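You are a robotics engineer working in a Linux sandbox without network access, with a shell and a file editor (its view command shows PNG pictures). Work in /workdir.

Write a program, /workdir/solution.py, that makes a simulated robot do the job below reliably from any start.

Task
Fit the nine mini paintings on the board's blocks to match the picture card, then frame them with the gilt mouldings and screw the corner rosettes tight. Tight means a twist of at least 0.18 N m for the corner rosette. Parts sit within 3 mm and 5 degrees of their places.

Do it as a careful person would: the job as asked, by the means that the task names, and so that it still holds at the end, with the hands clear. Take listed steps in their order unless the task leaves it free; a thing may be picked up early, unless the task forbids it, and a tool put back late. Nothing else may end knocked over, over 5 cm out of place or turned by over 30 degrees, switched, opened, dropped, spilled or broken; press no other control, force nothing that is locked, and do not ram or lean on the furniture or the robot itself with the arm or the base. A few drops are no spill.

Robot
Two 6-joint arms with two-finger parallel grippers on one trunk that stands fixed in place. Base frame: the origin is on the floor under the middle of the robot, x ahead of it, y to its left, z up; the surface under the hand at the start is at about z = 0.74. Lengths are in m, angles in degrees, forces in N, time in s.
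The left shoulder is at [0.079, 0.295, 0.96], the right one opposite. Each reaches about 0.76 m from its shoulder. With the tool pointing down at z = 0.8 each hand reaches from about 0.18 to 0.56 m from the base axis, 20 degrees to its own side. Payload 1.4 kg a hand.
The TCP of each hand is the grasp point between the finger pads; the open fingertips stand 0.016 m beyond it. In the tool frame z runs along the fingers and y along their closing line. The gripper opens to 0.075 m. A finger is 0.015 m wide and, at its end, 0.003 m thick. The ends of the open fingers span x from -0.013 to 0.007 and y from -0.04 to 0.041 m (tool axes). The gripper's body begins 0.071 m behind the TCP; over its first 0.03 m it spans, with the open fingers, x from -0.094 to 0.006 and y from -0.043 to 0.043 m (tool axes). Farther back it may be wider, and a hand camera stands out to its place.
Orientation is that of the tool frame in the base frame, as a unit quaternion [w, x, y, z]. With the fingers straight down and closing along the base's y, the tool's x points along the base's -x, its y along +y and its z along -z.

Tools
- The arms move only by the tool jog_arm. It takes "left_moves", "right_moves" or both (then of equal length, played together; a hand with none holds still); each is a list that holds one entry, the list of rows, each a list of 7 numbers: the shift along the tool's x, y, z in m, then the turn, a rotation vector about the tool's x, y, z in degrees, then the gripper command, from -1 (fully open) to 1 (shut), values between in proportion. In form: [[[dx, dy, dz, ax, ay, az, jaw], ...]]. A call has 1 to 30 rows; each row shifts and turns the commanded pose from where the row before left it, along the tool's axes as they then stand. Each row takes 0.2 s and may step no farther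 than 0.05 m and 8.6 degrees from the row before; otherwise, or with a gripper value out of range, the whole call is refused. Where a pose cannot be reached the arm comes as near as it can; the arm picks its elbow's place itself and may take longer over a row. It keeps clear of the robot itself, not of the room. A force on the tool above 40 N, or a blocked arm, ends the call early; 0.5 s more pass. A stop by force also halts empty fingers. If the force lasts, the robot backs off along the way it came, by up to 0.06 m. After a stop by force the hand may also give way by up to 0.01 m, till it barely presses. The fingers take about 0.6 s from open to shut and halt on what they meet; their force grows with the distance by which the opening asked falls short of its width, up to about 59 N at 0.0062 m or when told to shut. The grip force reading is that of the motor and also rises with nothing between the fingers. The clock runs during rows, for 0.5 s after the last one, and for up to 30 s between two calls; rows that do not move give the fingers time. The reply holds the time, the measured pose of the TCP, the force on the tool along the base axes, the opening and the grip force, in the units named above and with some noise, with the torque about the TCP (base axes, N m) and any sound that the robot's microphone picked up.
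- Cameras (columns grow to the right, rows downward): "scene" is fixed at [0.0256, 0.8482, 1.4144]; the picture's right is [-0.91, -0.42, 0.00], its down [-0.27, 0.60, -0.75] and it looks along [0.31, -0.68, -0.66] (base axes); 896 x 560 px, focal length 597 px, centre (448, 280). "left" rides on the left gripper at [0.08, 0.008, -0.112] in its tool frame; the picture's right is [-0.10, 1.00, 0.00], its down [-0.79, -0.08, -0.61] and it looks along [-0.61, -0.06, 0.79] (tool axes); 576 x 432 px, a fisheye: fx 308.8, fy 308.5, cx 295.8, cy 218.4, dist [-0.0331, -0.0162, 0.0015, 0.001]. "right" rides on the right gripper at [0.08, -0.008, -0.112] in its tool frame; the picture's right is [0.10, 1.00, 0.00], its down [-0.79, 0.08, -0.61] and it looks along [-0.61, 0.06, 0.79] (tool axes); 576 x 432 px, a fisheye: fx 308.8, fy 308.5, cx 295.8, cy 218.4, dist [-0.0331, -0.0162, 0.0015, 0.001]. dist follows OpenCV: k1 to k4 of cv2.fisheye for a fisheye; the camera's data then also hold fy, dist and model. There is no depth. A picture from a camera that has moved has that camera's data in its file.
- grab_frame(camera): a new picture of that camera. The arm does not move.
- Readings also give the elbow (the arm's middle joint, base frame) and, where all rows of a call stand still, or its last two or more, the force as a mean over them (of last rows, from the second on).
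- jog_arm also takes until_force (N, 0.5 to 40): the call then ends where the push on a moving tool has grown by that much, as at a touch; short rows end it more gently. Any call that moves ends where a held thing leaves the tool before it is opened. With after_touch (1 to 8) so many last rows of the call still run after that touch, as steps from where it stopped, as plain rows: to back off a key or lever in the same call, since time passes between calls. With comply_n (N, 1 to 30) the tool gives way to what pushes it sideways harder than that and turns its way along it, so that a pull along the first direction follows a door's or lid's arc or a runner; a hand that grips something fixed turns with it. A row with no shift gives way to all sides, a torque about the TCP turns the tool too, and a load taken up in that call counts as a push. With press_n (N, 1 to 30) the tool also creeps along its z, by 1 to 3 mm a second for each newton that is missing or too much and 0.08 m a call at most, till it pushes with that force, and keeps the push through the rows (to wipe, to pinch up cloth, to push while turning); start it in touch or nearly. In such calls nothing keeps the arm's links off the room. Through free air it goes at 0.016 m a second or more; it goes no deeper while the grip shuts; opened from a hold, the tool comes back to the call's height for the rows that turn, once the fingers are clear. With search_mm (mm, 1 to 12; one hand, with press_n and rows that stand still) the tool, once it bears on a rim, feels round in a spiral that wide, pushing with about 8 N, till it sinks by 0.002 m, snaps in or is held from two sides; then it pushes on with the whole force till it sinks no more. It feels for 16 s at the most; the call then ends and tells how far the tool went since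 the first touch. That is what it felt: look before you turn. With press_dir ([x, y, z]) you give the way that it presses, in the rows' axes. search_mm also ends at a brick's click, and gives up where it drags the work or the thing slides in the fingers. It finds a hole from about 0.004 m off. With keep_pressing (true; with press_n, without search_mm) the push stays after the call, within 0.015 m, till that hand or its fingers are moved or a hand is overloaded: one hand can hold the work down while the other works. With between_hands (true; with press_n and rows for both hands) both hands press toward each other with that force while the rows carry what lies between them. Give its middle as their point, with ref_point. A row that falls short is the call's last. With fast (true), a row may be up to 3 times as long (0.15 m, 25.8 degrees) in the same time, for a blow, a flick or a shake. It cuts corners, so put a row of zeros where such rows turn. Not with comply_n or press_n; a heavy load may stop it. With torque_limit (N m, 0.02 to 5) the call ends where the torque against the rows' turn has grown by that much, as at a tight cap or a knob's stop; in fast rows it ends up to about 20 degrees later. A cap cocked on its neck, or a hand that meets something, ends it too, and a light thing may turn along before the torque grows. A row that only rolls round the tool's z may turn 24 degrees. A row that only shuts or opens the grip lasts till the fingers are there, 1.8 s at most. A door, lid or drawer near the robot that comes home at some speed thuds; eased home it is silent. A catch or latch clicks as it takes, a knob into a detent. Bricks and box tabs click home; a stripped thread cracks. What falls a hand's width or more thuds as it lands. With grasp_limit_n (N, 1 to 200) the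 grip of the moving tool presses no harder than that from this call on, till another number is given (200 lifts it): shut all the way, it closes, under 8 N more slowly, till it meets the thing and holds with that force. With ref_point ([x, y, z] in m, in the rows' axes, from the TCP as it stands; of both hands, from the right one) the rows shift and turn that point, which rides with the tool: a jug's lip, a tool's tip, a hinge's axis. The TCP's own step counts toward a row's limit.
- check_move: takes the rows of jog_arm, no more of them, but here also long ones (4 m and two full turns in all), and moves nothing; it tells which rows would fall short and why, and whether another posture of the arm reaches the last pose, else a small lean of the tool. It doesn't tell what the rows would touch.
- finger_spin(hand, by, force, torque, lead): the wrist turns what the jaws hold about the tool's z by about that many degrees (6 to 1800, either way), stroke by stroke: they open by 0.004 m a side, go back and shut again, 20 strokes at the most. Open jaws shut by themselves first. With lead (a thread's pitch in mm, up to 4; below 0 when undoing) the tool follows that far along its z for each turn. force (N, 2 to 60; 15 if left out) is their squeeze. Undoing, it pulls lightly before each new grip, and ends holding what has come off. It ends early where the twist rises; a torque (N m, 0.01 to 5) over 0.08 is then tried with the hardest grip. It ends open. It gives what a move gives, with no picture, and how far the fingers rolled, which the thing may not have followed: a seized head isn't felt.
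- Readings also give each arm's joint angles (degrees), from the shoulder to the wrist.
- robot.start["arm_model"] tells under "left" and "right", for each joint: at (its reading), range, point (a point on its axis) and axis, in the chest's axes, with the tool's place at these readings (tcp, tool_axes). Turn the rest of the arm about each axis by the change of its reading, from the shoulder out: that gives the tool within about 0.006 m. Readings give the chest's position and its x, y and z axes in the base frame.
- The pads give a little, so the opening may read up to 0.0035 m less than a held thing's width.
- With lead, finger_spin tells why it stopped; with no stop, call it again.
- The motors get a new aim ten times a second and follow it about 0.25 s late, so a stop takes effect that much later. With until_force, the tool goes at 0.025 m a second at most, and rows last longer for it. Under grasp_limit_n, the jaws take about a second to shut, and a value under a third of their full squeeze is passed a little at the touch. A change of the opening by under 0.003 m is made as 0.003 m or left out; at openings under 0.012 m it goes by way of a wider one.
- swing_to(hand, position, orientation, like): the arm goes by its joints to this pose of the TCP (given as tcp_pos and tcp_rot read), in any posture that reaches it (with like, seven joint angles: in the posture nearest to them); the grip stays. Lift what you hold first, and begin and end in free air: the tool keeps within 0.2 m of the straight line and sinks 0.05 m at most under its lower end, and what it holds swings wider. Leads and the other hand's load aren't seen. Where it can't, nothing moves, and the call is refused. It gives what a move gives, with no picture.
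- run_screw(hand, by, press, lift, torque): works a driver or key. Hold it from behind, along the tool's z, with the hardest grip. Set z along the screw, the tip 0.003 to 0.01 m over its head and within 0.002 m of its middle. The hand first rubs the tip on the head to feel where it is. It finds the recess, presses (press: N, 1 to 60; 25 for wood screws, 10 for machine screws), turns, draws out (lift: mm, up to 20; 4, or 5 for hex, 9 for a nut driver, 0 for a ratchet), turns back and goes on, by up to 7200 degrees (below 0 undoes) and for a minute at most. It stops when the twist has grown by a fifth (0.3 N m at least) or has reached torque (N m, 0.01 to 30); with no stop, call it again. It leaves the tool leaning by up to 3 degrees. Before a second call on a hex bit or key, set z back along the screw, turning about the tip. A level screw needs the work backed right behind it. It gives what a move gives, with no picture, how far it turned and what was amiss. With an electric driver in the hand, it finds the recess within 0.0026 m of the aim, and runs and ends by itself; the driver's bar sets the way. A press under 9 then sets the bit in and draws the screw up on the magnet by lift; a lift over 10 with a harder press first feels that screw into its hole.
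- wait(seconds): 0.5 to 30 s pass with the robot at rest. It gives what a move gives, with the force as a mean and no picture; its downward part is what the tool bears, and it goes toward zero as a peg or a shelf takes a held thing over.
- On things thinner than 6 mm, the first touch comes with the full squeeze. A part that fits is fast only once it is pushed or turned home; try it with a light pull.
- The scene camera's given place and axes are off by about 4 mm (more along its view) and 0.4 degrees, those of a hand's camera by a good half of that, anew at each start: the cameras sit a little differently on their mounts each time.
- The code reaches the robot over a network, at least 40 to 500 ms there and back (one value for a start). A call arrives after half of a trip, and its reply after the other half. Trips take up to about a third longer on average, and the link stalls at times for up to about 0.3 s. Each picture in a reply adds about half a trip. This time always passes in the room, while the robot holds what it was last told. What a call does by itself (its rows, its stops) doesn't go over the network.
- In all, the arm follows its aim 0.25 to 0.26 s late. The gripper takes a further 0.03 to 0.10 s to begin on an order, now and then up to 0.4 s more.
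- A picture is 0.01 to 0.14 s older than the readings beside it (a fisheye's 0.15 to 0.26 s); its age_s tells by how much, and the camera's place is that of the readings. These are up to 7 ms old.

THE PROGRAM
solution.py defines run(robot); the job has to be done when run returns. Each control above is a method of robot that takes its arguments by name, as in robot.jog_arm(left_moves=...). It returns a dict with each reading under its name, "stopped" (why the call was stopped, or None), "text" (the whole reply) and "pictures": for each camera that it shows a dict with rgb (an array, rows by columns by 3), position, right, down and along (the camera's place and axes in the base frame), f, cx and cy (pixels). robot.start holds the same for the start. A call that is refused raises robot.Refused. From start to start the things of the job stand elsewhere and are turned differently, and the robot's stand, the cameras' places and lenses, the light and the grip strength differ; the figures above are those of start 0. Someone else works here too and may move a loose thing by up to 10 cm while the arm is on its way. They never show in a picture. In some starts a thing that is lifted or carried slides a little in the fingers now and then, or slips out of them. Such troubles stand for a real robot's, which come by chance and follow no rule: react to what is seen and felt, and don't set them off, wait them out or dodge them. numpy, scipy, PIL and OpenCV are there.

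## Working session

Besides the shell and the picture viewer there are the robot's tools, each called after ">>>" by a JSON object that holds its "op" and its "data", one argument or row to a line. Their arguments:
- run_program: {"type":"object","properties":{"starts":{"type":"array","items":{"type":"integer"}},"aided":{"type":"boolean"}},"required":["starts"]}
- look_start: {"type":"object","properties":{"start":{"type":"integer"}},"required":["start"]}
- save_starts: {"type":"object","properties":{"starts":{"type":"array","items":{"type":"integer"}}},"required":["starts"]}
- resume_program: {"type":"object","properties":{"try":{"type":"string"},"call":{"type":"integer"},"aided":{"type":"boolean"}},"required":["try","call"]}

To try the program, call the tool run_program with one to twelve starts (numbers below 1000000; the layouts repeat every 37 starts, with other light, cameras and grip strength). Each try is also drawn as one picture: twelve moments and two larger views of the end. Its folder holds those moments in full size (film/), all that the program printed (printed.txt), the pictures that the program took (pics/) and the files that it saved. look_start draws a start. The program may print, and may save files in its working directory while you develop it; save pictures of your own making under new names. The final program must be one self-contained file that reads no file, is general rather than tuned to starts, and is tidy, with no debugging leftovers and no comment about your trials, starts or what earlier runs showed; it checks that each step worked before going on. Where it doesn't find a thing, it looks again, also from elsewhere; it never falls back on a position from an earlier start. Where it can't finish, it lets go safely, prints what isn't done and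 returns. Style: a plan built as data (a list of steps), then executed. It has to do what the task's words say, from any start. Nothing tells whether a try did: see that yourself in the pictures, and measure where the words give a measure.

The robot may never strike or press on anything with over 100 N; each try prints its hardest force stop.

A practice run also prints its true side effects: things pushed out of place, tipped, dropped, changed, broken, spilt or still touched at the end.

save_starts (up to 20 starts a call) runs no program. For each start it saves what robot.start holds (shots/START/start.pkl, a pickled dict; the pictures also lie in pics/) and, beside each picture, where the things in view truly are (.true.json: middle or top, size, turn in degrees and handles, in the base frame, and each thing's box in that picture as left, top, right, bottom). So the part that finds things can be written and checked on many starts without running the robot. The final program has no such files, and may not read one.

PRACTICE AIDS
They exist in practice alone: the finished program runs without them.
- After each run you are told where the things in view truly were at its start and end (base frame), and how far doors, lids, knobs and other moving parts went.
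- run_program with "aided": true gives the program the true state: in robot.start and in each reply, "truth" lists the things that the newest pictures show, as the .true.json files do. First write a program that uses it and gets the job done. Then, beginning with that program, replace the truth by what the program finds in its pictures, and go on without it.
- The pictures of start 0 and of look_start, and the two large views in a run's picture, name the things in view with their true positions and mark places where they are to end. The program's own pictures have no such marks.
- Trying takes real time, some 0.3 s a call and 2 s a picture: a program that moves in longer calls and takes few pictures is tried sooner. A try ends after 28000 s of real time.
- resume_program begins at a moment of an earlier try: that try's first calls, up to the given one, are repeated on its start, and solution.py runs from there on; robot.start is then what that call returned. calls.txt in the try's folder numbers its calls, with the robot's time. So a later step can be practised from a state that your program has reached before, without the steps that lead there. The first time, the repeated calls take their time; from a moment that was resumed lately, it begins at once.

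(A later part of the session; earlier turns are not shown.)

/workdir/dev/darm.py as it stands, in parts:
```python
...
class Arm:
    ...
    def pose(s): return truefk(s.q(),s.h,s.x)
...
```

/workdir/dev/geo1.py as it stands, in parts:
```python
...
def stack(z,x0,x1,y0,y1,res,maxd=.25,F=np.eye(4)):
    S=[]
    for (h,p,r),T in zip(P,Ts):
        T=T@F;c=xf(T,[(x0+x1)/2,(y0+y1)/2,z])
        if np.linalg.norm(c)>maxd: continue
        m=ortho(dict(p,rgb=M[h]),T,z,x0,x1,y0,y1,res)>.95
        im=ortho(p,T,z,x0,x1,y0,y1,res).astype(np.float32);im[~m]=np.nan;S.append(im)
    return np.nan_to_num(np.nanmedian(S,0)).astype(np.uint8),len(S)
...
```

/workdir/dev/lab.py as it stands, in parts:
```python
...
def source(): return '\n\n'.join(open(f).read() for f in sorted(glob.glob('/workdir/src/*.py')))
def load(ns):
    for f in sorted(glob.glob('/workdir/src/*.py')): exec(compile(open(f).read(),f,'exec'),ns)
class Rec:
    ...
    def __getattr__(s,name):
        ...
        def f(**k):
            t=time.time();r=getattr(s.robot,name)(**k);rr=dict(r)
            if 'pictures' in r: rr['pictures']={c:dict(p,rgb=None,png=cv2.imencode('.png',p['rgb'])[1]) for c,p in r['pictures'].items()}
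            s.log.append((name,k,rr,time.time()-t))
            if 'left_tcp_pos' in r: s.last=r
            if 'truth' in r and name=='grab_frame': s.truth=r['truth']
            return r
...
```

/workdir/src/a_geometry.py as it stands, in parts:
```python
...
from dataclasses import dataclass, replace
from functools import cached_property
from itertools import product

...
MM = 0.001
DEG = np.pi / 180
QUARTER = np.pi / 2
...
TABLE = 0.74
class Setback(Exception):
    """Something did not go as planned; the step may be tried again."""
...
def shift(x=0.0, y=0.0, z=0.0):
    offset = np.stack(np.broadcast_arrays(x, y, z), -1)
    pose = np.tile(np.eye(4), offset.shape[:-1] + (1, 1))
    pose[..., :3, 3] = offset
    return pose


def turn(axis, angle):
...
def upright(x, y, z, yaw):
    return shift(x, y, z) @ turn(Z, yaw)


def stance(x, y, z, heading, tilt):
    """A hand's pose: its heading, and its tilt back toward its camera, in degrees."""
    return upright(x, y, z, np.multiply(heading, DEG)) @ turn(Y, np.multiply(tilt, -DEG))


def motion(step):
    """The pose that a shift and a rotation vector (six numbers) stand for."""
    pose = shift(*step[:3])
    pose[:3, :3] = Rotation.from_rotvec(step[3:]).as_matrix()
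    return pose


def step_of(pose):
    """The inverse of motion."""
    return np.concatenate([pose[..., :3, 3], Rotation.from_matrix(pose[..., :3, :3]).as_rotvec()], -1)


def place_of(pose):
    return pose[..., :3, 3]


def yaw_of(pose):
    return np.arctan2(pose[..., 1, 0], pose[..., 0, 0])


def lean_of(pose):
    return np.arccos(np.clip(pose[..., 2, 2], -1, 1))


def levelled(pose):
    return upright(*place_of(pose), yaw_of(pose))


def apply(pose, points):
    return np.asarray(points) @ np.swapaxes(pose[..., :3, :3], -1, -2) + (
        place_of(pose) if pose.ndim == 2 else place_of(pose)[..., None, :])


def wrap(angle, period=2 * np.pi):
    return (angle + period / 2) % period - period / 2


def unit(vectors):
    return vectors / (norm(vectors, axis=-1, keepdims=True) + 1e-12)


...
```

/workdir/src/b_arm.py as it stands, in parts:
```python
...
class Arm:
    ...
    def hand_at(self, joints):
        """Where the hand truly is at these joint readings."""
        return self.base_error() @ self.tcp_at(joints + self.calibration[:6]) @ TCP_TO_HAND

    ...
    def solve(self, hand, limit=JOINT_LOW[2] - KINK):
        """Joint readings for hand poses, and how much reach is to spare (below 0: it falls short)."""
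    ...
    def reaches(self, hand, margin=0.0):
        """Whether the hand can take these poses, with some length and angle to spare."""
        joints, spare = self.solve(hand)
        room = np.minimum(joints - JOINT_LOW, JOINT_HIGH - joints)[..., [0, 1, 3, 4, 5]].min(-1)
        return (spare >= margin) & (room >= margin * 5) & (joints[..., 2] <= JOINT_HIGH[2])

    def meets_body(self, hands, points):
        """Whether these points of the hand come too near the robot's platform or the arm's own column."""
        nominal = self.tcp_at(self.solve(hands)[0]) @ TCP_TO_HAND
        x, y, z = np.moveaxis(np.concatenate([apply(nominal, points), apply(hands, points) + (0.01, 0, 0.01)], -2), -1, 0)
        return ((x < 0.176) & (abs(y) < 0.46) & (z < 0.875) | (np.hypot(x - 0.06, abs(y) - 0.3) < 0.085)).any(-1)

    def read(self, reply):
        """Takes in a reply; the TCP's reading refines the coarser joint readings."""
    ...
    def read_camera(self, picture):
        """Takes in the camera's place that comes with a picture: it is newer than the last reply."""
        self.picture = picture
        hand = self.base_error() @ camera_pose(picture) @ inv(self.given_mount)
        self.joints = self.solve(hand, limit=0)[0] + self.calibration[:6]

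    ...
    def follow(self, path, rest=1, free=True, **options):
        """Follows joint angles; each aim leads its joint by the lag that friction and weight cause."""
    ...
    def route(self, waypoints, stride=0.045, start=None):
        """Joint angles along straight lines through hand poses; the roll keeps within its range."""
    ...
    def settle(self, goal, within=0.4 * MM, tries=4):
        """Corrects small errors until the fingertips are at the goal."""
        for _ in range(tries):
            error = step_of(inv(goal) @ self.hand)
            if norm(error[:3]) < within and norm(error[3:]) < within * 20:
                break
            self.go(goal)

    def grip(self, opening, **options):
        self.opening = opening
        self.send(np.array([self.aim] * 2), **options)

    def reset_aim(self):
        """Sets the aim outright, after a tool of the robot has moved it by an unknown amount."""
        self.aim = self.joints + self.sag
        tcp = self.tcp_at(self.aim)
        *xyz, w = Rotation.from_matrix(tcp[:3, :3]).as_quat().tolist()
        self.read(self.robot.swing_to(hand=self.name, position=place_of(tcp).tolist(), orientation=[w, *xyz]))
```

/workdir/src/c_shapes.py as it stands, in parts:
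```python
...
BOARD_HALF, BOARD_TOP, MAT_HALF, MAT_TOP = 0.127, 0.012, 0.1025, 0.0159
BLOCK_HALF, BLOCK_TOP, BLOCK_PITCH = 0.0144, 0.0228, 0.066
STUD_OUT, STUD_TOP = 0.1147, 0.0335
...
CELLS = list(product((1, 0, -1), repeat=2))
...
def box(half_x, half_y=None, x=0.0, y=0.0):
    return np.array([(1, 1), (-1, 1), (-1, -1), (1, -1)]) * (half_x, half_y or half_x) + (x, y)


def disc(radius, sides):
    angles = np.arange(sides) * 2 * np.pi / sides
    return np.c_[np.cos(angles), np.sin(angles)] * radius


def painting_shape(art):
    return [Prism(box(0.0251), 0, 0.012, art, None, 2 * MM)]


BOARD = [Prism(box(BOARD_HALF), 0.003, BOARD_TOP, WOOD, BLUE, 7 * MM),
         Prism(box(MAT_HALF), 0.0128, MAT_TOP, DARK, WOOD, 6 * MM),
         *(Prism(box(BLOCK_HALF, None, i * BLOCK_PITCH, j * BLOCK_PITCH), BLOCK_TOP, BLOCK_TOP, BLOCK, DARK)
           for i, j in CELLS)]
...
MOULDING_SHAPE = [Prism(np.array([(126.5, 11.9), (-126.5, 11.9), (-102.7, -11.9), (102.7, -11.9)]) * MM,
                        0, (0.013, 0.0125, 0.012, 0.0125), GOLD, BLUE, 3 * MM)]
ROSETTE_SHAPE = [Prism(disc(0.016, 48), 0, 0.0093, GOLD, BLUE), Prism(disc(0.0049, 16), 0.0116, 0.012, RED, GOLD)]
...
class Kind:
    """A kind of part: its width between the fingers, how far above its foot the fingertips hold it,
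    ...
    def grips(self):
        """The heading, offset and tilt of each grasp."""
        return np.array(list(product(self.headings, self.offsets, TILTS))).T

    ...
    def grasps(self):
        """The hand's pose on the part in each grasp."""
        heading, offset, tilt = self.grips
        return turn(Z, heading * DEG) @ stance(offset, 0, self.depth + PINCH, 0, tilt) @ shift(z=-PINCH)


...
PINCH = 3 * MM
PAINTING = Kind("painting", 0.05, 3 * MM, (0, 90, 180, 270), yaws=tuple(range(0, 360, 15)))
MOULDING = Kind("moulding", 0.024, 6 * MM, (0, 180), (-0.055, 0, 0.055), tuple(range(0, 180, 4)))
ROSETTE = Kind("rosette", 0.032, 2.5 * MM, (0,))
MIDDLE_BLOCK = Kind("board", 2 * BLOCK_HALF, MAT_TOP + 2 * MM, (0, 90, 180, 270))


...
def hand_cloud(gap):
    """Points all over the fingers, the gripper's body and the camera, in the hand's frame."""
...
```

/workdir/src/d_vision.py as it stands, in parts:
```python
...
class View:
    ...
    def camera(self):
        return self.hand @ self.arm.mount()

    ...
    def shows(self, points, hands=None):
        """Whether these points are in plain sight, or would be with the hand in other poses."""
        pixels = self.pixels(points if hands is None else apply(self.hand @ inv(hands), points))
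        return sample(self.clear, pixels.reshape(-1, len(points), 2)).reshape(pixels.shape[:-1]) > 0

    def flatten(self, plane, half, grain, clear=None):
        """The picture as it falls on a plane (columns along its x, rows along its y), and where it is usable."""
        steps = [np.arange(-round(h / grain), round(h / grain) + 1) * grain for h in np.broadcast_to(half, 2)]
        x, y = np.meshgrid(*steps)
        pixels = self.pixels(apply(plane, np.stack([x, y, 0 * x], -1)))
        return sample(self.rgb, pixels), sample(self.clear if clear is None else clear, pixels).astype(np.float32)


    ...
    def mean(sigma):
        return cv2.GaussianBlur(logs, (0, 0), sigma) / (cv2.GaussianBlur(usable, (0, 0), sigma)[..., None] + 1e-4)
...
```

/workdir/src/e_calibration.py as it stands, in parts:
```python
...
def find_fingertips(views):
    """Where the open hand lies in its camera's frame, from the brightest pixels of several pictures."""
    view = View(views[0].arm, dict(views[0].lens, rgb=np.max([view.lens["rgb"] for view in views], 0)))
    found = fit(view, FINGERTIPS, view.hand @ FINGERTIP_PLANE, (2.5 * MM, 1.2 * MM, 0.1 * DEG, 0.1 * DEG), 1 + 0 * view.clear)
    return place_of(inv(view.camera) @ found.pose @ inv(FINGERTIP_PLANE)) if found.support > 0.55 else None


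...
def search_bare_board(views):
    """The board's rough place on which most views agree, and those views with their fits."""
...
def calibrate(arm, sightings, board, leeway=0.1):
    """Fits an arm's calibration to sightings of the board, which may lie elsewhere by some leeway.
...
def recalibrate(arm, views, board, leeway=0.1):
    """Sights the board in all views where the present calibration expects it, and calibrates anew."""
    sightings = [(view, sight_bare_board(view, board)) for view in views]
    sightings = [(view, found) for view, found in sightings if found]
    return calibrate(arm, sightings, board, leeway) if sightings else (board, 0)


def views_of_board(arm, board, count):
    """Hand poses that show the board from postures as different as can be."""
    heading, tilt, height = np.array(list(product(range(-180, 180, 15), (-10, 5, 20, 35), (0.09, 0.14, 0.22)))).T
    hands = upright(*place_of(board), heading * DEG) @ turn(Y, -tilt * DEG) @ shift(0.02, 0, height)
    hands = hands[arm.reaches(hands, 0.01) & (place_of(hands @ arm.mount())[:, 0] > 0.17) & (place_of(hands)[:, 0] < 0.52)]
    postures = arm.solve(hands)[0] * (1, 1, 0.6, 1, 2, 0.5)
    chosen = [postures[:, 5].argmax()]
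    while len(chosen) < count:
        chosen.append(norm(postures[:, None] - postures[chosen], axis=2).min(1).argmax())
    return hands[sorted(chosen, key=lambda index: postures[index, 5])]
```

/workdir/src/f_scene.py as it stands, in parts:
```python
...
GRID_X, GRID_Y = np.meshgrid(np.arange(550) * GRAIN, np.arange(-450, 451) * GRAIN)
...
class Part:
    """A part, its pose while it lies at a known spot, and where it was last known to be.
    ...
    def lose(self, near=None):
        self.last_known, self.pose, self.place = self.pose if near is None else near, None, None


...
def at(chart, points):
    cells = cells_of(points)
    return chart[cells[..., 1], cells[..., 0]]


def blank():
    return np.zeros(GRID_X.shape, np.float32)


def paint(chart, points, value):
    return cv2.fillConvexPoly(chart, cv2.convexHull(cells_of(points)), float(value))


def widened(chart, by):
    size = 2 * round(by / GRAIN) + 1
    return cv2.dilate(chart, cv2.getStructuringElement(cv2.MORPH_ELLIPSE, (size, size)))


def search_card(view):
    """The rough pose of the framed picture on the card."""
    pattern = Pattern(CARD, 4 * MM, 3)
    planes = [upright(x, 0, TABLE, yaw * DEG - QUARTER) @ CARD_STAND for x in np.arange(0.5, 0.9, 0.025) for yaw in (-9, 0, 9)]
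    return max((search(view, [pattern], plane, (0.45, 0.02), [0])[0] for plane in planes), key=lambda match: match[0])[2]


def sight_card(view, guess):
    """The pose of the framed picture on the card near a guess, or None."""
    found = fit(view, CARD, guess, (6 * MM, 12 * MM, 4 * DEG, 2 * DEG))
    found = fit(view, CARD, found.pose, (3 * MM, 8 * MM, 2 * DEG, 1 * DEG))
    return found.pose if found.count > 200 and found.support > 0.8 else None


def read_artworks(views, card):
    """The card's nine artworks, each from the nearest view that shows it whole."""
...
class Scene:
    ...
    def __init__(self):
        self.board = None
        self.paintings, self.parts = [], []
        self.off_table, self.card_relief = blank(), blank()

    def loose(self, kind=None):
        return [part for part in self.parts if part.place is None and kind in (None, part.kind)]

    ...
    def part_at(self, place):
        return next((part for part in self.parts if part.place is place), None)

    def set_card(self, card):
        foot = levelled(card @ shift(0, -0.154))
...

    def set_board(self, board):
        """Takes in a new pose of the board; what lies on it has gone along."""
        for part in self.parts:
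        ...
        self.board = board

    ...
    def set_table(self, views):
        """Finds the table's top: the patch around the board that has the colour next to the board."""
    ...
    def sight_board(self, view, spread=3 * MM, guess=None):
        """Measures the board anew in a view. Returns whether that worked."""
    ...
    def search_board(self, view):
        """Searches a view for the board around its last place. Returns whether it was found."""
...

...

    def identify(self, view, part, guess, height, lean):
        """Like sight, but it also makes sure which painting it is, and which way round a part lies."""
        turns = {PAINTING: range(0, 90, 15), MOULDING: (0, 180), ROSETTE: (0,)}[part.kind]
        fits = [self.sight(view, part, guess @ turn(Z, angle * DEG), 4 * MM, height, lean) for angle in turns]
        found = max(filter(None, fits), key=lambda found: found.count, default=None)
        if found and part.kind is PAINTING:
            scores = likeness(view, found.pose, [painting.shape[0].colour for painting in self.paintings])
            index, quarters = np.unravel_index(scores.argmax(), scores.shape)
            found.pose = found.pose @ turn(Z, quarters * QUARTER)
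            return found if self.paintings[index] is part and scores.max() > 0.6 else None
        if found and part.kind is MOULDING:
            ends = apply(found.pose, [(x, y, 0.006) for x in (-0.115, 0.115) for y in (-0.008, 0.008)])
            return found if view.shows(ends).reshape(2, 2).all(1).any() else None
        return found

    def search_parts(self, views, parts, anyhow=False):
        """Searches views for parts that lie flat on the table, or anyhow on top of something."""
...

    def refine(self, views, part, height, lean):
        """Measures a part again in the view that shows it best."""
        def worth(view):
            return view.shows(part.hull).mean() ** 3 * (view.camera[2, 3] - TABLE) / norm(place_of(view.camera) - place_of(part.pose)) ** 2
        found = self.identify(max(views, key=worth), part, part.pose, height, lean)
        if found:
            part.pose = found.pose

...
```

```bash
cd /workdir; python - <<'E'
def sub(f,a,b):
    s=open(f).read();assert s.count(a)==1,(f,a,s.count(a));open(f,'w').write(s.replace(a,b))
f='src/e_calibration.py'
s=open(f).read();open(f,'w').write(s[:s.index('\n\ndef views_of_board')])
f='src/f_scene.py'
sub(f,'''        self.off_table, self.card_relief = blank(), blank()
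''','''        self.off_table = blank()
        self.card_relief = np.float32(np.clip((GRID_X - 0.54) * np.tan(60 * DEG), 0, 0.29))  # until the card is found
''')
sub(f,'''    def refine(self, views''','''    def review(self, view):
        """Measures the loose parts that should be in plain sight, and searches for those that are gone."""
        for part in self.loose():
            if part.pose is not None and view.shows(part.hull).all() and view.steepness(part.pose) > 0.5:
                found = self.sight(view, part, part.pose, 4 * MM, 2 * MM, 1 * DEG)
                if found:
                    part.pose = found.pose
                else:
                    part.lose()
        for anyhow in (False, True):
            self.search_parts([view], self.loose(), anyhow)

    def refine(self, views''')
sub(f,'''view.shows(part.hull).mean() ** 3 * (view.camera[2, 3] - TABLE) / norm(place_of(view.camera) - place_of(part.pose)) ** 2''',
'''view.shows(part.hull).mean() ** 3 * view.steepness(part.pose) / norm(place_of(view.camera) - place_of(part.pose))''')
f='src/d_vision.py'
sub(f,'''    def flatten(self''','''    def steepness(self, pose):
        """The sine of the angle at which the camera looks down on a place."""
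        return unit(place_of(self.camera) - place_of(pose))[2]

    def flatten(self''')
f='src/c_shapes.py'
sub(f,'''MIDDLE_BLOCK = Kind("board", 2 * BLOCK_HALF, MAT_TOP + 2 * MM, (0, 90, 180, 270))
''','''MIDDLE_BLOCK = Kind("board", 2 * BLOCK_HALF, MAT_TOP + 2 * MM, PAINTING.headings)
MIDDLE_PAINTING = Kind("board", PAINTING.width, MAT_TOP + 4 * MM, PAINTING.headings)

# Where the parts belong, in the board's frame; the top of the card's picture points away from the robot.
PAINTING_PLACES = [upright(row * BLOCK_PITCH, column * BLOCK_PITCH, MAT_TOP, -QUARTER) for row, column in CELLS]
MOULDING_PLACES = [turn(Z, quarters * QUARTER) @ shift(0, STUD_OUT, BOARD_TOP) for quarters in (3, 0, 2, 1)]
ROSETTE_PLACES = [shift(x, y, STUD_TOP) for x, y in box(STUD_OUT)]
''')
E
cat > src/g_room.py <<'E'
# --------------------------------------------------------------------------- grasps and ways

HOVER, CLOSE, WIDE = 0.045, 4 * MM, 12 * MM
HEADINGS = turn(Z, np.arange(0, 360, 15) * DEG)
FIRST_TURN = 150 * DEG


@dataclass
class Hop:
    """One carry of a part: by which arm and grasp, from where to where, and whether that is its goal."""
    effort: float
    part: Part
    arm: Arm
    grasp: np.ndarray
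    source: np.ndarray
    target: np.ndarray
    final: bool


def raised(pose, height):
    return shift(z=max(0, height - pose[2, 3])) @ pose


class Room:
    """The free space over the table, as if one part were not there."""

    def __init__(self, scene, arms, without=None):
        self.scene, self.arms = scene, arms
        relief = scene.relief(without)
        self.charts = {margin: widened(relief, margin) for margin in (0, CLOSE, WIDE)}

    def meets(self, points, margin):
        """Whether each set of points comes within a margin of something on the table."""
        heights = at(self.charts[margin], points)
        return ((heights > 0) & (TABLE + heights + margin > points[..., 2])).any(-1)

    def hand_efforts(self, arm, hands, cloud):
        """How awkward hand poses are: infinitely, where they are out of reach or blocked."""
        efforts = np.full(hands.shape[:-2], np.inf)
        usable = arm.reaches(hands, 2 * MM) & arm.reaches(shift(z=HOVER) @ hands)
        hands = hands[usable]
        points = apply(hands, cloud)
        efforts[usable] = np.where(self.meets(points, 0) | arm.meets_body(hands, cloud), np.inf,
                                   1.5 * self.meets(points, CLOSE) + 0.4 * ~arm.reaches(hands, 15 * MM))
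        return efforts

    def efforts(self, kind, poses, fingers=True):
        """The effort of each grasp, by each arm, on a part at each pose; the fingers' ends may be left out."""
        cloud = hand_cloud(kind.width + 4 * MM)
        cloud = cloud if fingers else cloud[cloud[:, 2] > 0.025]
        efforts = np.stack([self.hand_efforts(arm, poses[:, None] @ kind.grasps, cloud) for arm in self.arms], 1)
        return efforts + ((kind.grips[2] - 10) / 50) ** 2

    def fitting(self, kind, pose):
        """The poses in which a part fits a place, and the efforts of putting it there."""
        _, offset, tilt = kind.grips
        poses = pose @ (HEADINGS if kind is ROSETTE else turn(Z, np.zeros(1)))
        efforts = self.efforts(kind, poses, fingers=False) + ((tilt - 10) / 25) ** 2
        if kind is ROSETTE:
            efforts = np.mean([np.roll(efforts, step, 0) for step in range(round(FIRST_TURN / DEG / 15) + 1)], 0)
        suitable = (offset == kind.offsets[0]) & (abs(tilt) <= (10 if kind is ROSETTE else 30))
        return poses, np.where(suitable, efforts, np.inf)

    def spots(self, part, near, random, keep_clear=0):
        """Free spots on the table where a part can be laid down, and the efforts of doing so."""
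        x, y, yaw = random.uniform((0.2, -0.6, 0), (0.65, 0.6, 2 * np.pi), (4000, 3)).T
        poses = upright(x, y, TABLE, yaw)
        taken = self.charts[WIDE] + widened(self.scene.off_table + keep_clear, WIDE) + (GRID_X < 0.19)
        poses = poses[~at(taken, apply(poses, part.shape[0].hull)).any(-1)][:500]
        return poses, self.efforts(part.kind, poses) + norm(place_of(poses) - place_of(near), axis=1)[:, None, None]

    def next_hop(self, part, goals, spots, noise):
        """The first carry on the easiest way to a goal, which may lead over spots and both arms."""
        sources = levelled(part.pose) @ (HEADINGS if part.kind is ROSETTE else turn(Z, np.zeros(1)))
        taking = self.efforts(part.kind, sources)
        taking += noise(taking.shape)
        targets, laying = (np.concatenate(pair) for pair in zip(goals, spots))
        final = np.arange(len(targets)) < len(goals[0])
        onward = laying + np.where(final, 0, np.inf)[:, None, None]
        for _ in range(3):
            to_go = np.where(final, 0, 1.5 + (laying + onward.min(0)).min((1, 2)))
            onward = laying + to_go[:, None, None]
        totals = taking.min(0) + onward.min(0)
        arm, grasp = np.unravel_index(totals.argmin(), totals.shape)
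        target = onward[:, arm, grasp].argmin()
        return Hop(totals.min(), part, self.arms[arm], part.kind.grasps[grasp], sources[taking[:, arm, grasp].argmin()],
                   targets[target], final[target])

    def way(self, arm, goal):
        """Joint angles along a free way to a hand pose."""
        cloud = hand_cloud(max(arm.gap, arm.opening))
        if arm.held:
            cloud = np.vstack([cloud, apply(arm.load, arm.held.shape[0].hull)])
        ways = [[goal]]
        for height in max(arm.hand[2, 3], goal[2, 3]) + np.array([0, 0.04, 0.1, 0.16]):
            ways += [[raised(arm.hand, height), *hub, raised(goal, height), goal]
                     for hub in ([], [stance(0.38, 0.25 * arm.side, height, 0, 10)])]
        troubles = []
        for waypoints in ways:
            hands = arm.hand_at(arm.route(waypoints, stride=0.02))
            points = apply(hands, cloud)
            troubles.append(self.meets(points, WIDE).sum() + 10 * (self.meets(points, 0) | arm.meets_body(hands, cloud)).sum())
            if not troubles[-1]:
                break
        return arm.route(ways[np.argmin(troubles)])

    def outlooks(self, arm, target, count):
        """Hand poses that show a place from postures as different as can be."""
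        heading, tilt, height = np.array(list(product(range(-180, 180, 15), (-10, 5, 20, 35), (0.09, 0.14, 0.22)))).T
        hands = stance(*place_of(target)[:2], TABLE, heading, tilt) @ shift(0.02, 0, height)
        cloud = hand_cloud(FULLY_OPEN)
        hands = hands[arm.reaches(hands, 0.01) & ~self.meets(apply(hands, cloud), WIDE) & ~arm.meets_body(hands, cloud)]
        if not len(hands):
            return hands
        postures = arm.solve(hands)[0] * (1, 1, 0.6, 1, 2, 0.5)
        chosen = [postures[:, 5].argmax()]
        while len(chosen) < count:
            chosen.append(norm(postures[:, None] - postures[chosen], axis=2).min(1).argmax())
        return hands[sorted(chosen, key=lambda index: postures[index, 5])]

    def suits_work(self, board):
        """Whether all rosettes could be screwed on with the board at this pose."""
        return all(np.isfinite(self.fitting(ROSETTE, board @ place)[1]).any() for place in ROSETTE_PLACES)

    def working_pose(self):
        """The nearest pose of the board that suits the work with some room to spare."""
        x, y, yaw = np.array(list(product(np.arange(0.33, 0.47, 0.01), np.arange(-0.08, 0.17, 0.02), (1, 0.5, 0)))).T
        boards = upright(x, y, TABLE, yaw * yaw_of(self.scene.board))
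        hull = BOARD[0].hull
        moves = norm(apply(boards, hull) - apply(self.scene.board, hull), axis=2).mean(1)
        overhang = at(self.scene.off_table, apply(boards, np.c_[box(0.12, 0.12), np.zeros(4)] * np.linspace(0.5, 1, 8)[:, None, None]
                                                  ).reshape(-1, 3)) if False else at(self.scene.off_table, apply(boards, hull)).mean(1)
        steady = ~at(self.scene.off_table, apply(boards, hull * 0.65)).any(1) & ~at(self.scene.card_relief, apply(boards, hull)).any(1)
        for index in np.argsort(moves + 0.1 * overhang):
            if steady[index] and all(self.suits_work(shift(*off) @ boards[index]) for off in box(8 * MM)):
                return boards[index]
        raise Setback("no place for the board is within reach")
E
python - <<'E'
f='/workdir/src/g_room.py';s=open(f).read()
i=s.index('        overhang = at(');j=s.index('        steady =')
s=s[:i]+'        overhang = at(self.scene.off_table, apply(boards, hull)).mean(1)\n'+s[j:]
open(f,'w').write(s)
E
cat > src/h_job.py <<'E'
# ------------------------------------------------------------------------------------------ job

# Hand poses of the left arm (x, y, z, heading, tilt); the right arm mirrors them.
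SURVEY = [(0.42, 0.50, 0.98, 90, 0), (0.44, 0.32, 0.98, 90, 0), (0.42, 0.40, 0.98, 0, 25), (0.30, 0.40, 0.98, 0, 0),
          (0.44, 0.28, 0.98, -90, 0), (0.40, 0.10, 0.98, 0, 20), (0.36, 0.10, 1.0, 0, 45), (0.48, 0.12, 0.98, 0, 45)]
PARKED = (0.2, 0.47, 0.98, 45, 0)


def mirrored(arm, x, y, z, heading, tilt):
    return stance(x, y * arm.side, z, heading * arm.side, tilt)


def miss(pose, place):
    """How far a pose is from a place: sideways and upward, and by which angle."""
    step = step_of(inv(place) @ pose)
    return norm(step[:2]), step[2], norm(step[3:])


class Job:
    """The robot's skills for this job."""

    def __init__(self, robot):
        self.robot, self.scene = robot, Scene()
        self.arms = [Arm(robot, "left"), Arm(robot, "right")]
        self.random, self.doubt = np.random.default_rng(0), 0.0

    def room(self, without=None):
        return Room(self.scene, self.arms, without)

    # ---- moving and looking

    def park(self, arm):
        if norm(place_of(arm.hand) - place_of(mirrored(arm, *PARKED))) > 0.04:
            arm.follow(self.room().way(arm, mirrored(arm, *PARKED)))

    def travel(self, arm, goal):
        self.park(self.arms[arm is self.arms[0]])
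        arm.follow(self.room().way(arm, goal), rest=2)

    def look(self, arm):
        arm.read_camera(self.robot.grab_frame(camera=arm.name)["pictures"][arm.name])
        return View(arm, arm.picture)

    def look_from(self, arm, hand):
        self.travel(arm, hand)
        return self.look(arm)

    def nearest_arm(self, pose):
        return self.arms[int(pose[1, 3] < 0)]

    def get_to_know(self, arm):
        """Looks over an arm's side of the table and calibrates the arm. Returns its views and the board's pose."""
        arm.opening = FULLY_OPEN
        views = [self.look_from(arm, mirrored(arm, *pose)) for pose in SURVEY]
        arm.fingertips = find_fingertips(views)
        board, sightings = search_bare_board(views)
        board, _ = calibrate(arm, sightings, board)
        board_views = [self.look_from(arm, hand) for hand in self.room().outlooks(arm, board, 7)]
        for _ in range(2):
            board, agreeing = recalibrate(arm, views + board_views, board)
        if agreeing < 7:
            raise Setback(f"the views of the {arm.name} hand do not agree")
        return views, board

    def survey(self):
        """Calibrates the arms, reads the card and finds the parts."""
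        scene = self.scene
        views, boards = zip(*(self.get_to_know(arm) for arm in self.arms))
        scene.board = boards[1]
        if miss(*boards)[0] < 0.025:
            scene.board = boards[0] @ motion(step_of(inv(boards[0]) @ boards[1]) / 2)
            for arm, board in zip(self.arms, boards):
                arm.frame = scene.board @ inv(board) @ arm.frame
        self.read_card([view for some in views for view in some[-2:]][::-1])
        views = views[0] + views[1]
        scene.set_table(views)
        scene.parts = scene.paintings + [Part(kind, shape) for kind, shape in [(MOULDING, MOULDING_SHAPE), (ROSETTE, ROSETTE_SHAPE)] * 4]
        scene.search_parts(views, scene.parts)

    def read_card(self, views):
        card = next((card for card in (sight_card(view, search_card(view)) for view in views) if card is not None), None)
        if card is None:
            raise Setback("the card is not in sight")
        self.scene.set_card(card)
        arm = self.nearest_arm(card)
        for aside in (0, 0.07, -0.07):
            if len(read_artworks(views, card)) < len(CELLS):
                views.append(self.look_from(arm, stance(min(card[0, 3] - 0.2, 0.5), card[1, 3] + aside, 1.03, 0, 45)))
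        arts = read_artworks(views, card)
        if len(arts) < len(CELLS):
            raise Setback("the card's picture is not seen whole")
        self.scene.paintings = [Part(PAINTING, painting_shape(art)) for art in arts]

    def find(self, part):
        """Looks for a part around where it was last, and then all over the table."""
        tour = [(arm, mirrored(arm, *pose)) for arm in self.arms[::1 if part.kind is PAINTING else -1] for pose in SURVEY]
        for near in (self.scene.board, part.last_known):
            if near is not None:
                arm = self.nearest_arm(near)
                tour = [(arm, hand) for hand in self.room().outlooks(arm, near, 3)] + tour
        for arm, hand in tour:
            arm.opening = FULLY_OPEN
            self.scene.review(self.look_from(arm, hand))
            if part.pose is not None:
                return
        raise Setback(f"a {part.kind.name} is not to be found")

    def see_board(self, view):
        """Measures the board in a view."""
        if not (self.scene.sight_board(view) or self.scene.search_board(view)):
            raise Setback("the board is not where it was")

    # ---- carrying

    def close_on(self, arm, hand, width):
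        """Lowers the open hand into a grasp and shuts it."""
        arm.go(shift(z=0.018) @ hand, stride=0.02)
        arm.settle(shift(z=0.018) @ hand, 1 * MM, 2)
        arm.go(hand, stride=5 * MM, rest=2, free=False)
        if miss(arm.hand, hand)[1] > 4 * MM:
            raise Setback("the fingers met something")
        arm.settle(hand, 1 * MM, 2)
        arm.grip(0)
        if abs(arm.gap - width + 1 * MM) > 2.5 * MM:
            raise Setback("the fingers did not close on the part")

    def take(self, hop):
        arm, part, width = hop.arm, hop.part, hop.part.kind.width
        arm.opening = width + 0.014
        view = self.look_from(arm, shift(z=HOVER) @ hop.source @ hop.grasp)
        flat = part.pose[2, 3] < TABLE + 6 * MM and lean_of(part.pose) < 3 * DEG
        guess = part.pose @ turn(Z, yaw_of(hop.source) - yaw_of(part.pose))
        guess = upright(*place_of(guess)[:2], TABLE, yaw_of(guess)) if flat else guess
        found = self.scene.sight(view, part, guess, 6 * MM, *((1.5 * MM, 0.3 * DEG) if flat else (3 * MM, 3 * DEG)))
        if not found:
            part.lose()
            self.scene.review(view)
            raise Setback(f"the {part.kind.name} is not where it was")
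        part.pose, room = found.pose, self.room(part)
        hand = (levelled(part.pose) if flat else part.pose) @ hop.grasp
        if not arm.reaches(hand, -2 * MM):
            raise Setback(f"the {part.kind.name} lies out of this grasp's reach")
        arm.opening = width + next((play for play in (0.014, 0.009) if not room.meets(apply(hand, hand_cloud(width + play + 2 * MM)), 0)), 0.006)
        self.close_on(arm, hand, width)
        arm.held, arm.load = part, inv(arm.hand) @ part.pose
        arm.load[1, 3] = 0
        part.lose()
        arm.go(shift(z=HOVER) @ arm.hand, stride=0.015, rest=2)
        self.see_load(self.look(arm))

    def see_load(self, view):
        """Measures how the part sits in the hand."""
        arm = view.arm
        if arm.gap < arm.held.kind.width - 5 * MM:
            raise Setback(f"the {arm.held.kind.name} has slipped from the fingers")
        found = self.scene.sight(view, arm.held, view.hand @ arm.load, 2.5 * MM, 2.5 * MM, 4 * DEG)
        if found:
            arm.load = inv(view.hand) @ found.pose

    def let_go(self, arm):
        """Opens the fingers a little and lifts the hand off the part."""
        part = arm.held
        part.pose, arm.held = arm.hand @ arm.load, None
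        arm.grip(part.kind.width + 5 * MM)
        arm.go(shift(z=0.015) @ arm.hand, stride=5 * MM, rest=0, free=False)
        arm.go(shift(z=HOVER - 0.01) @ arm.hand, stride=0.02, rest=2)

    def lay_down(self, arm, spot):
        self.see_load(self.look_from(arm, shift(z=HOVER) @ spot @ inv(arm.load)))
        hand = spot @ inv(arm.load)
        arm.go(shift(z=0.015) @ hand, stride=0.02)
        arm.go(shift(z=-1.5 * MM) @ hand, stride=5 * MM, rest=2, free=False)
        if miss(arm.hand @ arm.load, spot)[1] > 5 * MM:
            raise Setback("the spot on the table is not free")
        self.let_go(arm)

    def fetch(self, parts, goals_in):
        """Takes the part that is easiest to bring to a goal, changing grasp or hand on the table if need be.
        Returns the last hop, with the part in hand."""
        for _ in range(5):
            if all(part.pose is None for part in parts):
                self.find(parts[0])
            hops = []
            for part in parts:
                if part.pose is not None:
                    room = self.room(part)
                    hops.append(room.next_hop(part, goals_in(room), room.spots(part, part.pose, self.random),
                                              lambda shape: self.doubt * self.random.random(shape)))
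            hop = min(hops, key=lambda hop: hop.effort)
            if np.isinf(hop.effort):
                raise Setback(f"no grasp leads the {hop.part.kind.name} to its place")
            self.take(hop)
            if hop.final:
                return hop
            self.lay_down(hop.arm, hop.target)
        raise Setback("the part does not get nearer to its place")

    def recover(self):
        """Brings the hands into free air and empties them."""
        for arm in self.arms:
            arm.read(self.robot.wait(seconds=0.5))
            if arm.held and arm.gap < arm.held.kind.width - 5 * MM:
                arm.held.lose(arm.hand @ arm.load)
                arm.held = None
            if not arm.held and arm.opening < arm.gap + 3 * MM:
                arm.grip(arm.gap + 6 * MM)
            arm.go(raised(arm.hand, TABLE + 0.075), stride=0.015, free=False)
            arm.reset_aim()
            if arm.held:
                spots, _ = self.room().spots(arm.held, arm.hand, self.random)
                efforts = self.room().hand_efforts(arm, spots @ inv(arm.load), hand_cloud(arm.gap + 6 * MM))
                self.lay_down(arm, spots[(efforts + norm(place_of(spots) - place_of(arm.hand), axis=1)).argmin()])

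    # ---- the board

    def board_suits(self):
        return self.room().suits_work(self.scene.board)

    def pull_board(self):
        """Slides the board within reach, after clearing its way."""
        scene = self.scene
        goal = self.room().working_pose()
        path = widened(paint(blank(), apply(np.array([scene.board, goal]), BOARD[0].hull).reshape(-1, 3), 1), 8 * MM)
        for part in scene.loose():
            if part.pose is not None and at(path, part.hull).any():
                near = part.pose
                hop = self.fetch([part], lambda room: room.spots(part, near, self.random, widened(path, 0.015)))
                self.lay_down(hop.arm, hop.target)
        self.slide_board(goal)

    def slide_board(self, goal):
        scene = self.scene
        handle = MIDDLE_PAINTING if scene.part_at(PAINTING_PLACES[4]) else MIDDLE_BLOCK
        efforts = self.room().efforts(handle, scene.board[None], fingers=False)[0]
        efforts += np.where([arm.reaches(goal @ handle.grasps, 5 * MM) & ~arm.meets_body(goal @ handle.grasps, hand_cloud(handle.width))
                             for arm in self.arms], self.doubt * self.random.random(efforts.shape), np.inf)
        if np.isinf(efforts.min()):
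            raise Setback("the board is out of reach")
        index, grasp = np.unravel_index(efforts.argmin(), efforts.shape)
        arm, grasp, before = self.arms[index], handle.grasps[grasp], scene.board
        arm.opening = handle.width + 0.012
        self.see_board(self.look_from(arm, shift(z=HOVER) @ scene.board @ grasp))
        if miss(scene.board, before)[0] > 0.015:
            raise Setback("the board has been moved")
        self.close_on(arm, levelled(scene.board) @ grasp, handle.width)
        grasp, goal = inv(scene.board) @ arm.hand, shift(z=scene.board[2, 3] - TABLE) @ goal
        arm.go(goal @ grasp, stride=8 * MM, rest=2, free=False)
        arm.go(goal @ inv(arm.hand @ inv(grasp)) @ goal @ grasp, stride=8 * MM, rest=2, free=False)
        arm.go(arm.hand, free=False)
        scene.set_board(levelled(arm.hand @ inv(grasp)))
        arm.grip(handle.width + 8 * MM)
        arm.go(shift(z=HOVER + 0.02) @ arm.hand, stride=0.01, rest=2)
        self.see_board(self.look(arm))
        if miss(scene.board, goal)[0] > 0.012:
            raise Setback("the board did not come along")

    # ---- fitting

    def bring(self, parts, place):
        """Brings one of these parts over its place. Returns the arm and the place, turned as the part will be."""
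        hop = self.fetch(parts, lambda room: room.fitting(parts[0].kind, self.scene.board @ place))
        place = place @ turn(Z, np.round(yaw_of(inv(self.scene.board @ place) @ hop.target) / (15 * DEG)) * 15 * DEG)
        self.travel(hop.arm, raised(self.scene.board @ place, TABLE + 0.055) @ inv(hop.arm.load))
        self.see_work(hop.arm)
        return hop.arm, place

    def see_work(self, arm):
        """Measures the held part and the board in one picture. Returns the part's pose in the board's frame."""
        view, before = self.look(arm), self.scene.board
        self.see_load(view)
        self.see_board(view)
        if miss(self.scene.board, before)[0] > 0.03:
            raise Setback("the board has been moved")
        return inv(self.scene.board) @ view.hand @ arm.load

    def hand_for(self, arm, pose):
        """The hand's pose that puts the held part at a pose in the board's frame."""
        return self.scene.board @ pose @ inv(arm.load)

    def align(self, arm, pose, within):
        """Holds the part at a pose over the board, going by sight."""
        for _ in range(4):
            arm.go(self.hand_for(arm, pose), stride=0.01)
            arm.settle(self.hand_for(arm, pose), within)
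            aside, _, angle = miss(self.see_work(arm), pose)
            if aside < 1.5 * within and angle < 1.5 * DEG:
                return

    def feel_home(self, arm, home, press, within):
        """Presses the part down lightly and circles it until it has sunk home. Returns whether it has."""
        for radius in (0, 1 * MM, 1.5 * MM, 2.2 * MM):
            circle = [shift(x, y, -press) @ home for x, y in [*disc(radius, 8 if radius else 1), (0, 0)]]
            arm.go(*(self.hand_for(arm, pose) for pose in circle), stride=4 * MM, rest=2, free=False)
            if miss(self.see_work(arm), home)[1] < within:
                return True
        return False

    def leave_fitted(self, arm, place):
        """Lets go of a part and makes sure that it sits in its place."""
        part = arm.held
        self.let_go(arm)
        view = self.look(arm)
        self.see_board(view)
        found = self.scene.sight(view, part, part.pose, 2 * MM, 2 * MM, 1.5 * DEG)
        if not found:
            part.lose()
            raise Setback(f"the {part.kind.name} is not where it was put")
        part.pose = found.pose
        aside, above, angle = miss(inv(self.scene.board) @ part.pose, place)
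        if aside > 2.2 * MM or above > 2.5 * MM or angle > 3 * DEG:
            raise Setback(f"the {part.kind.name} does not sit in its place")
        part.place = place

    def fit_painting(self, index):
        place = PAINTING_PLACES[index]
        arm, _ = self.bring([self.scene.paintings[index]], place)
        for _ in range(3):
            self.align(arm, shift(z=0.011) @ place, 0.5 * MM)
            if self.feel_home(arm, place, 2 * MM, 2.5 * MM):
                return self.leave_fitted(arm, place)
        raise Setback("the painting does not go onto its block")

    def lay_moulding(self, place):
        """Lowers a moulding beside its studs and slides it in: its mitres guide it."""
        arm, _ = self.bring(self.scene.loose(MOULDING), place)
        for _ in range(3):
            self.align(arm, place @ shift(0, 6 * MM, 0.026), 0.7 * MM)
            arm.go(self.hand_for(arm, place @ shift(0, 6 * MM, 1 * MM)), stride=5 * MM, rest=2, free=False)
            _, above, angle = miss(self.see_work(arm), place)
            if above < 4 * MM and angle < 2.5 * DEG:
                arm.go(self.hand_for(arm, place @ shift(0, -1 * MM, -1 * MM)), stride=2 * MM, rest=2, free=False)
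                self.see_work(arm)
                return self.leave_fitted(arm, place)
            arm.go(shift(z=0.026) @ arm.hand, stride=0.01)
        raise Setback("the moulding does not go between its studs")

    def start_rosette(self, place):
        """Sets a rosette on a stud and turns it until a light pull shows that its thread has caught."""
        arm, top = self.bring(self.scene.loose(ROSETTE), place)
        for _ in range(4):
            self.align(arm, shift(z=3.5 * MM) @ top, 0.4 * MM)
            if self.feel_home(arm, shift(z=-2.5 * MM) @ top, 3 * MM, 1.2 * MM):
                turned = [top @ turn(Z, -angle) for angle in np.linspace(0, FIRST_TURN, 19)]
                arm.go(*(self.hand_for(arm, shift(z=-6 * MM) @ pose) for pose in turned), rest=2, free=False)
                self.see_work(arm)
                arm.go(self.hand_for(arm, shift(z=2 * MM) @ turned[-1]), stride=2 * MM, rest=2, free=False)
                if miss(self.see_work(arm), place)[1] < -0.8 * MM:
                    part = arm.held
                    arm.go(self.hand_for(arm, shift(z=-3 * MM) @ turned[-1]), free=False)
                    self.let_go(arm)
                    part.place = place
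                    return
            arm.go(shift(z=6 * MM) @ arm.hand)
        raise Setback("the rosette's thread does not catch")
E
cat > src/i_plan.py <<'E'
# ----------------------------------------------------------------------------------------- plan

MOST_TRIES = 8


@dataclass(eq=False)
class Step:
    """A step of the plan. Steps of one stage may be taken in any order."""
    stage: int
    name: str
    action: object
    is_done: object
    tries: int = 0


def make_plan(job):
    scene = job.scene
    plan = [Step(0, "read the card and find the parts", job.survey, lambda: scene.parts),
            Step(1, "bring the board within reach", job.pull_board, job.board_suits)]
    plan += [Step(2, f"fit painting {index + 1}", partial(job.fit_painting, index), partial(scene.part_at, place))
             for index, place in enumerate(PAINTING_PLACES)]
    plan += [Step(3, f"lay moulding {index + 1}", partial(job.lay_moulding, place), partial(scene.part_at, place))
             for index, place in enumerate(MOULDING_PLACES)]
    plan += [Step(4, f"start rosette {index + 1}", partial(job.start_rosette, place), partial(scene.part_at, place))
             for index, place in enumerate(ROSETTE_PLACES)]
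    return plan


def next_step(plan):
    """The least tried of the earliest stage's steps that are still to do, or None."""
    for _, steps in groupby(plan, key=lambda step: step.stage):
        waiting = [step for step in steps if not step.is_done()]
        if waiting:
            return min(waiting, key=lambda step: step.tries)
    return None


def attempt(job, name, action):
    """Returns whether an action went through."""
    try:
        action()
        return True
    except (Setback, job.robot.Refused) as setback:
        print(f"{name}: {setback}")
        return False


def execute(job, plan):
    while (step := next_step(plan)) and step.tries < MOST_TRIES:
        job.doubt, step.tries = 0.5 * step.tries, step.tries + 1
        if not attempt(job, step.name, step.action):
            any(attempt(job, "recover", job.recover) for _ in range(4))


def run(robot):
    job = Job(robot)
    plan = make_plan(job)
    execute(job, plan)
    for arm in job.arms:
        attempt(job, "clear the hands", partial(job.park, arm))
    undone = [step.name for step in plan if not (job.scene.parts and step.is_done())]
    print("Not done: " + "; ".join(undone) if undone else "Done.")
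E
sed -i 's/from functools import cached_property/from functools import cached_property, partial/; s/from itertools import product/from itertools import groupby, product/' src/a_geometry.py
cat > dev/runner.py <<'E'
"""dev wrapper: traces skills, logs calls, writes checkpoints. Used as: solution.py = source + 'from runner import wrap; run=wrap(globals())'"""
import pickle,time,os,json,traceback,functools,sys
import numpy as np
np.set_printoptions(precision=1,suppress=True,linewidth=220)
class Rec:
    def __init__(s,robot,n=0):
        s.robot=robot;s.start=robot.start;s.Refused=robot.Refused;s.n=n;s.clock=0;s.f=open('calls.pkl','wb');s.pics=0;s.truth=robot.start.get('truth');s.last=robot.start
    def __getattr__(s,name):
        if name.startswith('__'): raise AttributeError(name)
        def f(**k):
            s.n+=1;r=getattr(s.robot,name)(**k);rr={a:b for a,b in r.items() if a!='pictures'};s.clock=r.get('clock',s.clock)
            if name=='grab_frame': s.pics+=1
            else: s.last=r
            if 'truth' in r: s.truth=r['truth']
            pickle.dump((s.n,name,k,rr),s.f);s.f.flush()
            if r.get('stopped') or any('sound' in a or 'reach' in a for a in r) or name in('finger_spin',): s.log('  !',name,r['text'].replace('\n',' | ')[:700] if name=='finger_spin' else [(a,r[a]) for a in r if a=='stopped' or 'sound' in a or 'reach' in a])
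            return r
        return f
def wrap_run(G,resume=None,patch=None):
    def run(robot):
        np=G['np'];inv=np.linalg.inv;MM=.001;DEG=np.pi/180;out=open('trace.txt','w');t0=time.time();depth=[0]
        R=Rec(robot)
        def log(*a): print('%4d %6.1f'%(R.n,R.clock),' '*depth[0],*a,file=out,flush=True)
        R.log=log;G['log']=log
        fmt=G['fmt']=lambda T:np.round(G['step_of'](T)/([MM]*3+[DEG]*3),1)
        def desc(T): return '(%.3f %.3f %.3f h%.0f t%.0f)'%(*T[:3,3],G['yaw_of'](T)/DEG,np.degrees(np.arcsin(T[2,0]))*1)
        def hook(cls,name,after=None,before=None):
            o=getattr(cls,name)
            def f(*a,**k):
                if before: log(name,*before(*a,**k));depth[0]+=1
                try: r=o(*a,**k)
                finally:
                    if before: depth[0]-=1
                if after: log(name,*after(r,*a,**k))
                return r
            setattr(cls,name,f)
        Job,Scene,Arm,View=G['Job'],G['Scene'],G['Arm'],G['View']
        ofit=G['fit'];last=[None]
        def fit(*a,**k): last[0]=ofit(*a,**k);return last[0]
        G['fit']=fit;q=lambda:'n%d s%.2f'%(last[0].count,last[0].support)
        os.makedirs('views',exist_ok=True);olook=Job.look
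        def look(s,a):
            v=olook(s,a);v.n=R.n
            pickle.dump(dict(arm=a.name,joints=a.joints,gap=a.gap,cal=a.calibration,frame=a.frame,mount=a.given_mount,load=a.load if a.held else None,held=s.scene.parts.index(a.held) if a.held else None,board=s.scene.board,
                parts=[(p.pose,p.place) for p in s.scene.parts],lens={k:x for k,x in v.lens.items() if k!='rgb'},png=G['cv2'].imencode('.png',v.lens['rgb'])[1]),open('views/%d.pkl'%R.n,'wb'))
            return v
        Job.look=look
        hook(Job,'take',before=lambda s,h:(h.arm.name,h.part.kind.name,s.scene.parts.index(h.part),'from',desc(h.source@h.grasp),'to',desc(h.target@h.grasp),'final' if h.final else 'stage','e%.1f'%h.effort))
        hook(Job,'close_on',after=lambda r,s,a,h,w:(fmt(inv(h)@a.hand),'gap',a.gap))
        hook(Job,'see_load',after=lambda r,s,v:(fmt(v.arm.load),q()))
        hook(Job,'see_work',after=lambda r,s,a:(fmt(inv(min(G['PAINTING_PLACES'] if a.held.kind.name=='painting' else G['MOULDING_PLACES'] if a.held.kind.name=='moulding' else G['ROSETTE_PLACES'],key=lambda p:np.linalg.norm((p-r)[:2,3])))@r),'board',fmt(s.scene.board)[[0,1,2,5]],q(),'F',a.force))
        hook(Job,'leave_fitted',after=lambda r,s,a,p:(fmt(inv(s.scene.board@p)@s.scene.part_at(p).pose),q()))
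        hook(Job,'feel_home',before=lambda *a:())
        hook(Job,'lay_down',before=lambda s,a,T:(desc(T),))
        hook(Job,'find',before=lambda s,p:(p.kind.name,))
        hook(Job,'slide_board',before=lambda s,g:(desc(s.scene.board),desc(g)),after=lambda r,s,g:(desc(s.scene.board),))
        hook(Job,'get_to_know',after=lambda r,s,a:(a.name,desc(r[1]),a.fingertips is not None,a.calibration/([DEG]*6+[MM]*3+[DEG]*2+[MM]*3+[DEG]*3)))
        hook(Job,'survey',after=lambda r,s:([None if p.pose is None else desc(p.pose) for p in s.scene.parts],))
        osight=Scene.sight
        def sight(s,v,p,g,*a,**k):
            r=osight(s,v,p,g,*a,**k)
            if sys._getframe(1).f_code.co_name not in('<listcomp>','identify','see_load'): log(' sight',p.kind.name,'OK' if r else 'FAIL',fmt(inv(g)@last[0].pose),q())
            return r
        Scene.sight=sight
        job=Job(R)
        if resume:
            ck=pickle.load(open(resume(robot) if callable(resume) else resume,'rb'));R.n=ck['n'];restore(G,job,ck)
        oatt=G['attempt']
        def attempt(j,name,action):
            if j.scene.parts and not any(a.held for a in j.arms): dump(G,j,R.n)
            log('=====',name,'real %.0f cpu %.0f'%(time.time()-t0,time.process_time()))
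            def act():
                try: action()
                except (G['Setback'],R.Refused) as e: log('SETBACK',repr(e));depth[0]=0;raise
            return oatt(j,name,act)
        G['attempt']=attempt;G['Job']=lambda r:job;G['JobClass']=Job
        try:
            if patch: patch(G,job,R)
            G['plain_run'](R)
        except Exception: log(traceback.format_exc());print(traceback.format_exc()[-900:])
        log('END real %.0f cpu %.0f pics %d'%(time.time()-t0,time.process_time(),R.pics))
    return run
def places(G): return G['PAINTING_PLACES']+G['MOULDING_PLACES']+G['ROSETTE_PLACES']
def dump(G,j,n):
    S=j.scene;P=places(G);os.makedirs('ck',exist_ok=True)
    if not os.path.exists('ck/maps.npz'): np.savez_compressed('ck/maps.npz',off_table=S.off_table,card_relief=S.card_relief)
    pickle.dump(dict(n=n,maps=os.path.abspath('ck/maps.npz'),arms=[{k:v for k,v in a.__dict__.items() if k not in('robot','picture')} for a in j.arms],
        scene={k:v for k,v in S.__dict__.items() if k not in('parts','paintings','off_table','card_relief')},
        parts=[dict({k:v for k,v in p.__dict__.items() if k not in('kind','shape','pattern','place')},kind=p.kind.name,art=p.shape[0].colour,place=next((i for i,x in enumerate(P) if x is p.place),None)) for p in S.parts]),open('ck/%d.pkl'%n,'wb'))
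def restore(G,j,ck):
    S=j.scene;P=places(G);S.__dict__.update(ck['scene']);S.__dict__.update(np.load(ck['maps']));S.parts=[]
    for a,d in zip(j.arms,ck['arms']): a.__dict__.update(d)
    for d in ck['parts']:
        d=dict(d);k=d.pop('kind').upper();art=d.pop('art');pl=d.pop('place')
        p=G['Part'](G[k],G['painting_shape'](art) if k=='PAINTING' else G[k+'_SHAPE']);p.__dict__.update(d);p.place=None if pl is None else P[pl];S.parts.append(p)
    S.paintings=S.parts[:9]
E
cat > dev/build.py <<'E'
"""build.py [dev [resume_ck] [patch_module]]"""
import sys;sys.path.insert(0,'/workdir/dev')
from lab import source
s=source();a=sys.argv[1:]
if a:
    ck=a[1] if len(a)>1 and a[1]!='-' else None;pm=a[2] if len(a)>2 else None
    s+=f"\n\nimport sys;sys.path.insert(0,'/workdir/dev')\nimport runner\nplain_run=run\n"+(f"from {pm} import patch\n" if pm else "patch=None\n")+f"run=runner.wrap_run(globals(),{ck!r},patch)\n"
open('/workdir/solution.py','w').write(s);compile(s,'s','exec');print(len(s.splitlines()),'lines')
E
python dev/build.py dev; python - <<'E'
import sys;sys.path.insert(0,'/workdir/dev')
from lab import *
for s in range(37):
    t=json.load(open(f'/workdir/shots/{s}/pics/000_scene.true.json'))['things'][0];print(s,np.round(t['centre'][:2],2),round((t['yaw']+45)%90-45),end=' | ')
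E
```

```text
1531 lines
0 [0.38 0.09] 0 | 1 [0.34 0.07] 1 | 2 [0.37 0.  ] -2 | 3 [0.36 0.  ] -5 | 4 [0.46 0.14] 2 | 5 [0.49 0.1 ] 7 | 6 [0.43 0.09] -17 | 7 [0.41 0.14] -5 | 8 [0.46 0.12] -5 | 9 [ 0.45 -0.01] -1 | 10 [ 0.49 -0.04] -11 | 11 [ 0.38 -0.01] 0 | 12 [ 0.45 -0.03] -2 | 13 [ 0.43 -0.01] 0 | 14 [0.38 0.07] -9 | 15 [0.41 0.08] 4 | 16 [0.4  0.03] -4 | 17 [0.4  0.09] 8 | 18 [ 0.46 -0.  ] -11 | 19 [ 0.36 -0.01] -5 | 20 [0.3 0.1] -8 | 21 [0.4  0.08] 8 | 22 [0.43 0.09] 0 | 23 [ 0.48 -0.02] -23 | 24 [ 0.37 -0.02] 3 | 25 [0.38 0.14] -1 | 26 [0.34 0.02] 3 | 27 [0.56 0.08] -6 | 28 [0.46 0.02] -3 | 29 [0.46 0.13] -2 | 30 [0.48 0.14] 0 | 31 [0.52 0.09] 2 | 32 [ 0.55 -0.02] -2 | 33 [ 0.4  -0.04] -1 | 34 [ 0.35 -0.03] 0 | 35 [ 0.45 -0.06] -3 | 36 [0.44 0.03] -3 | 
```

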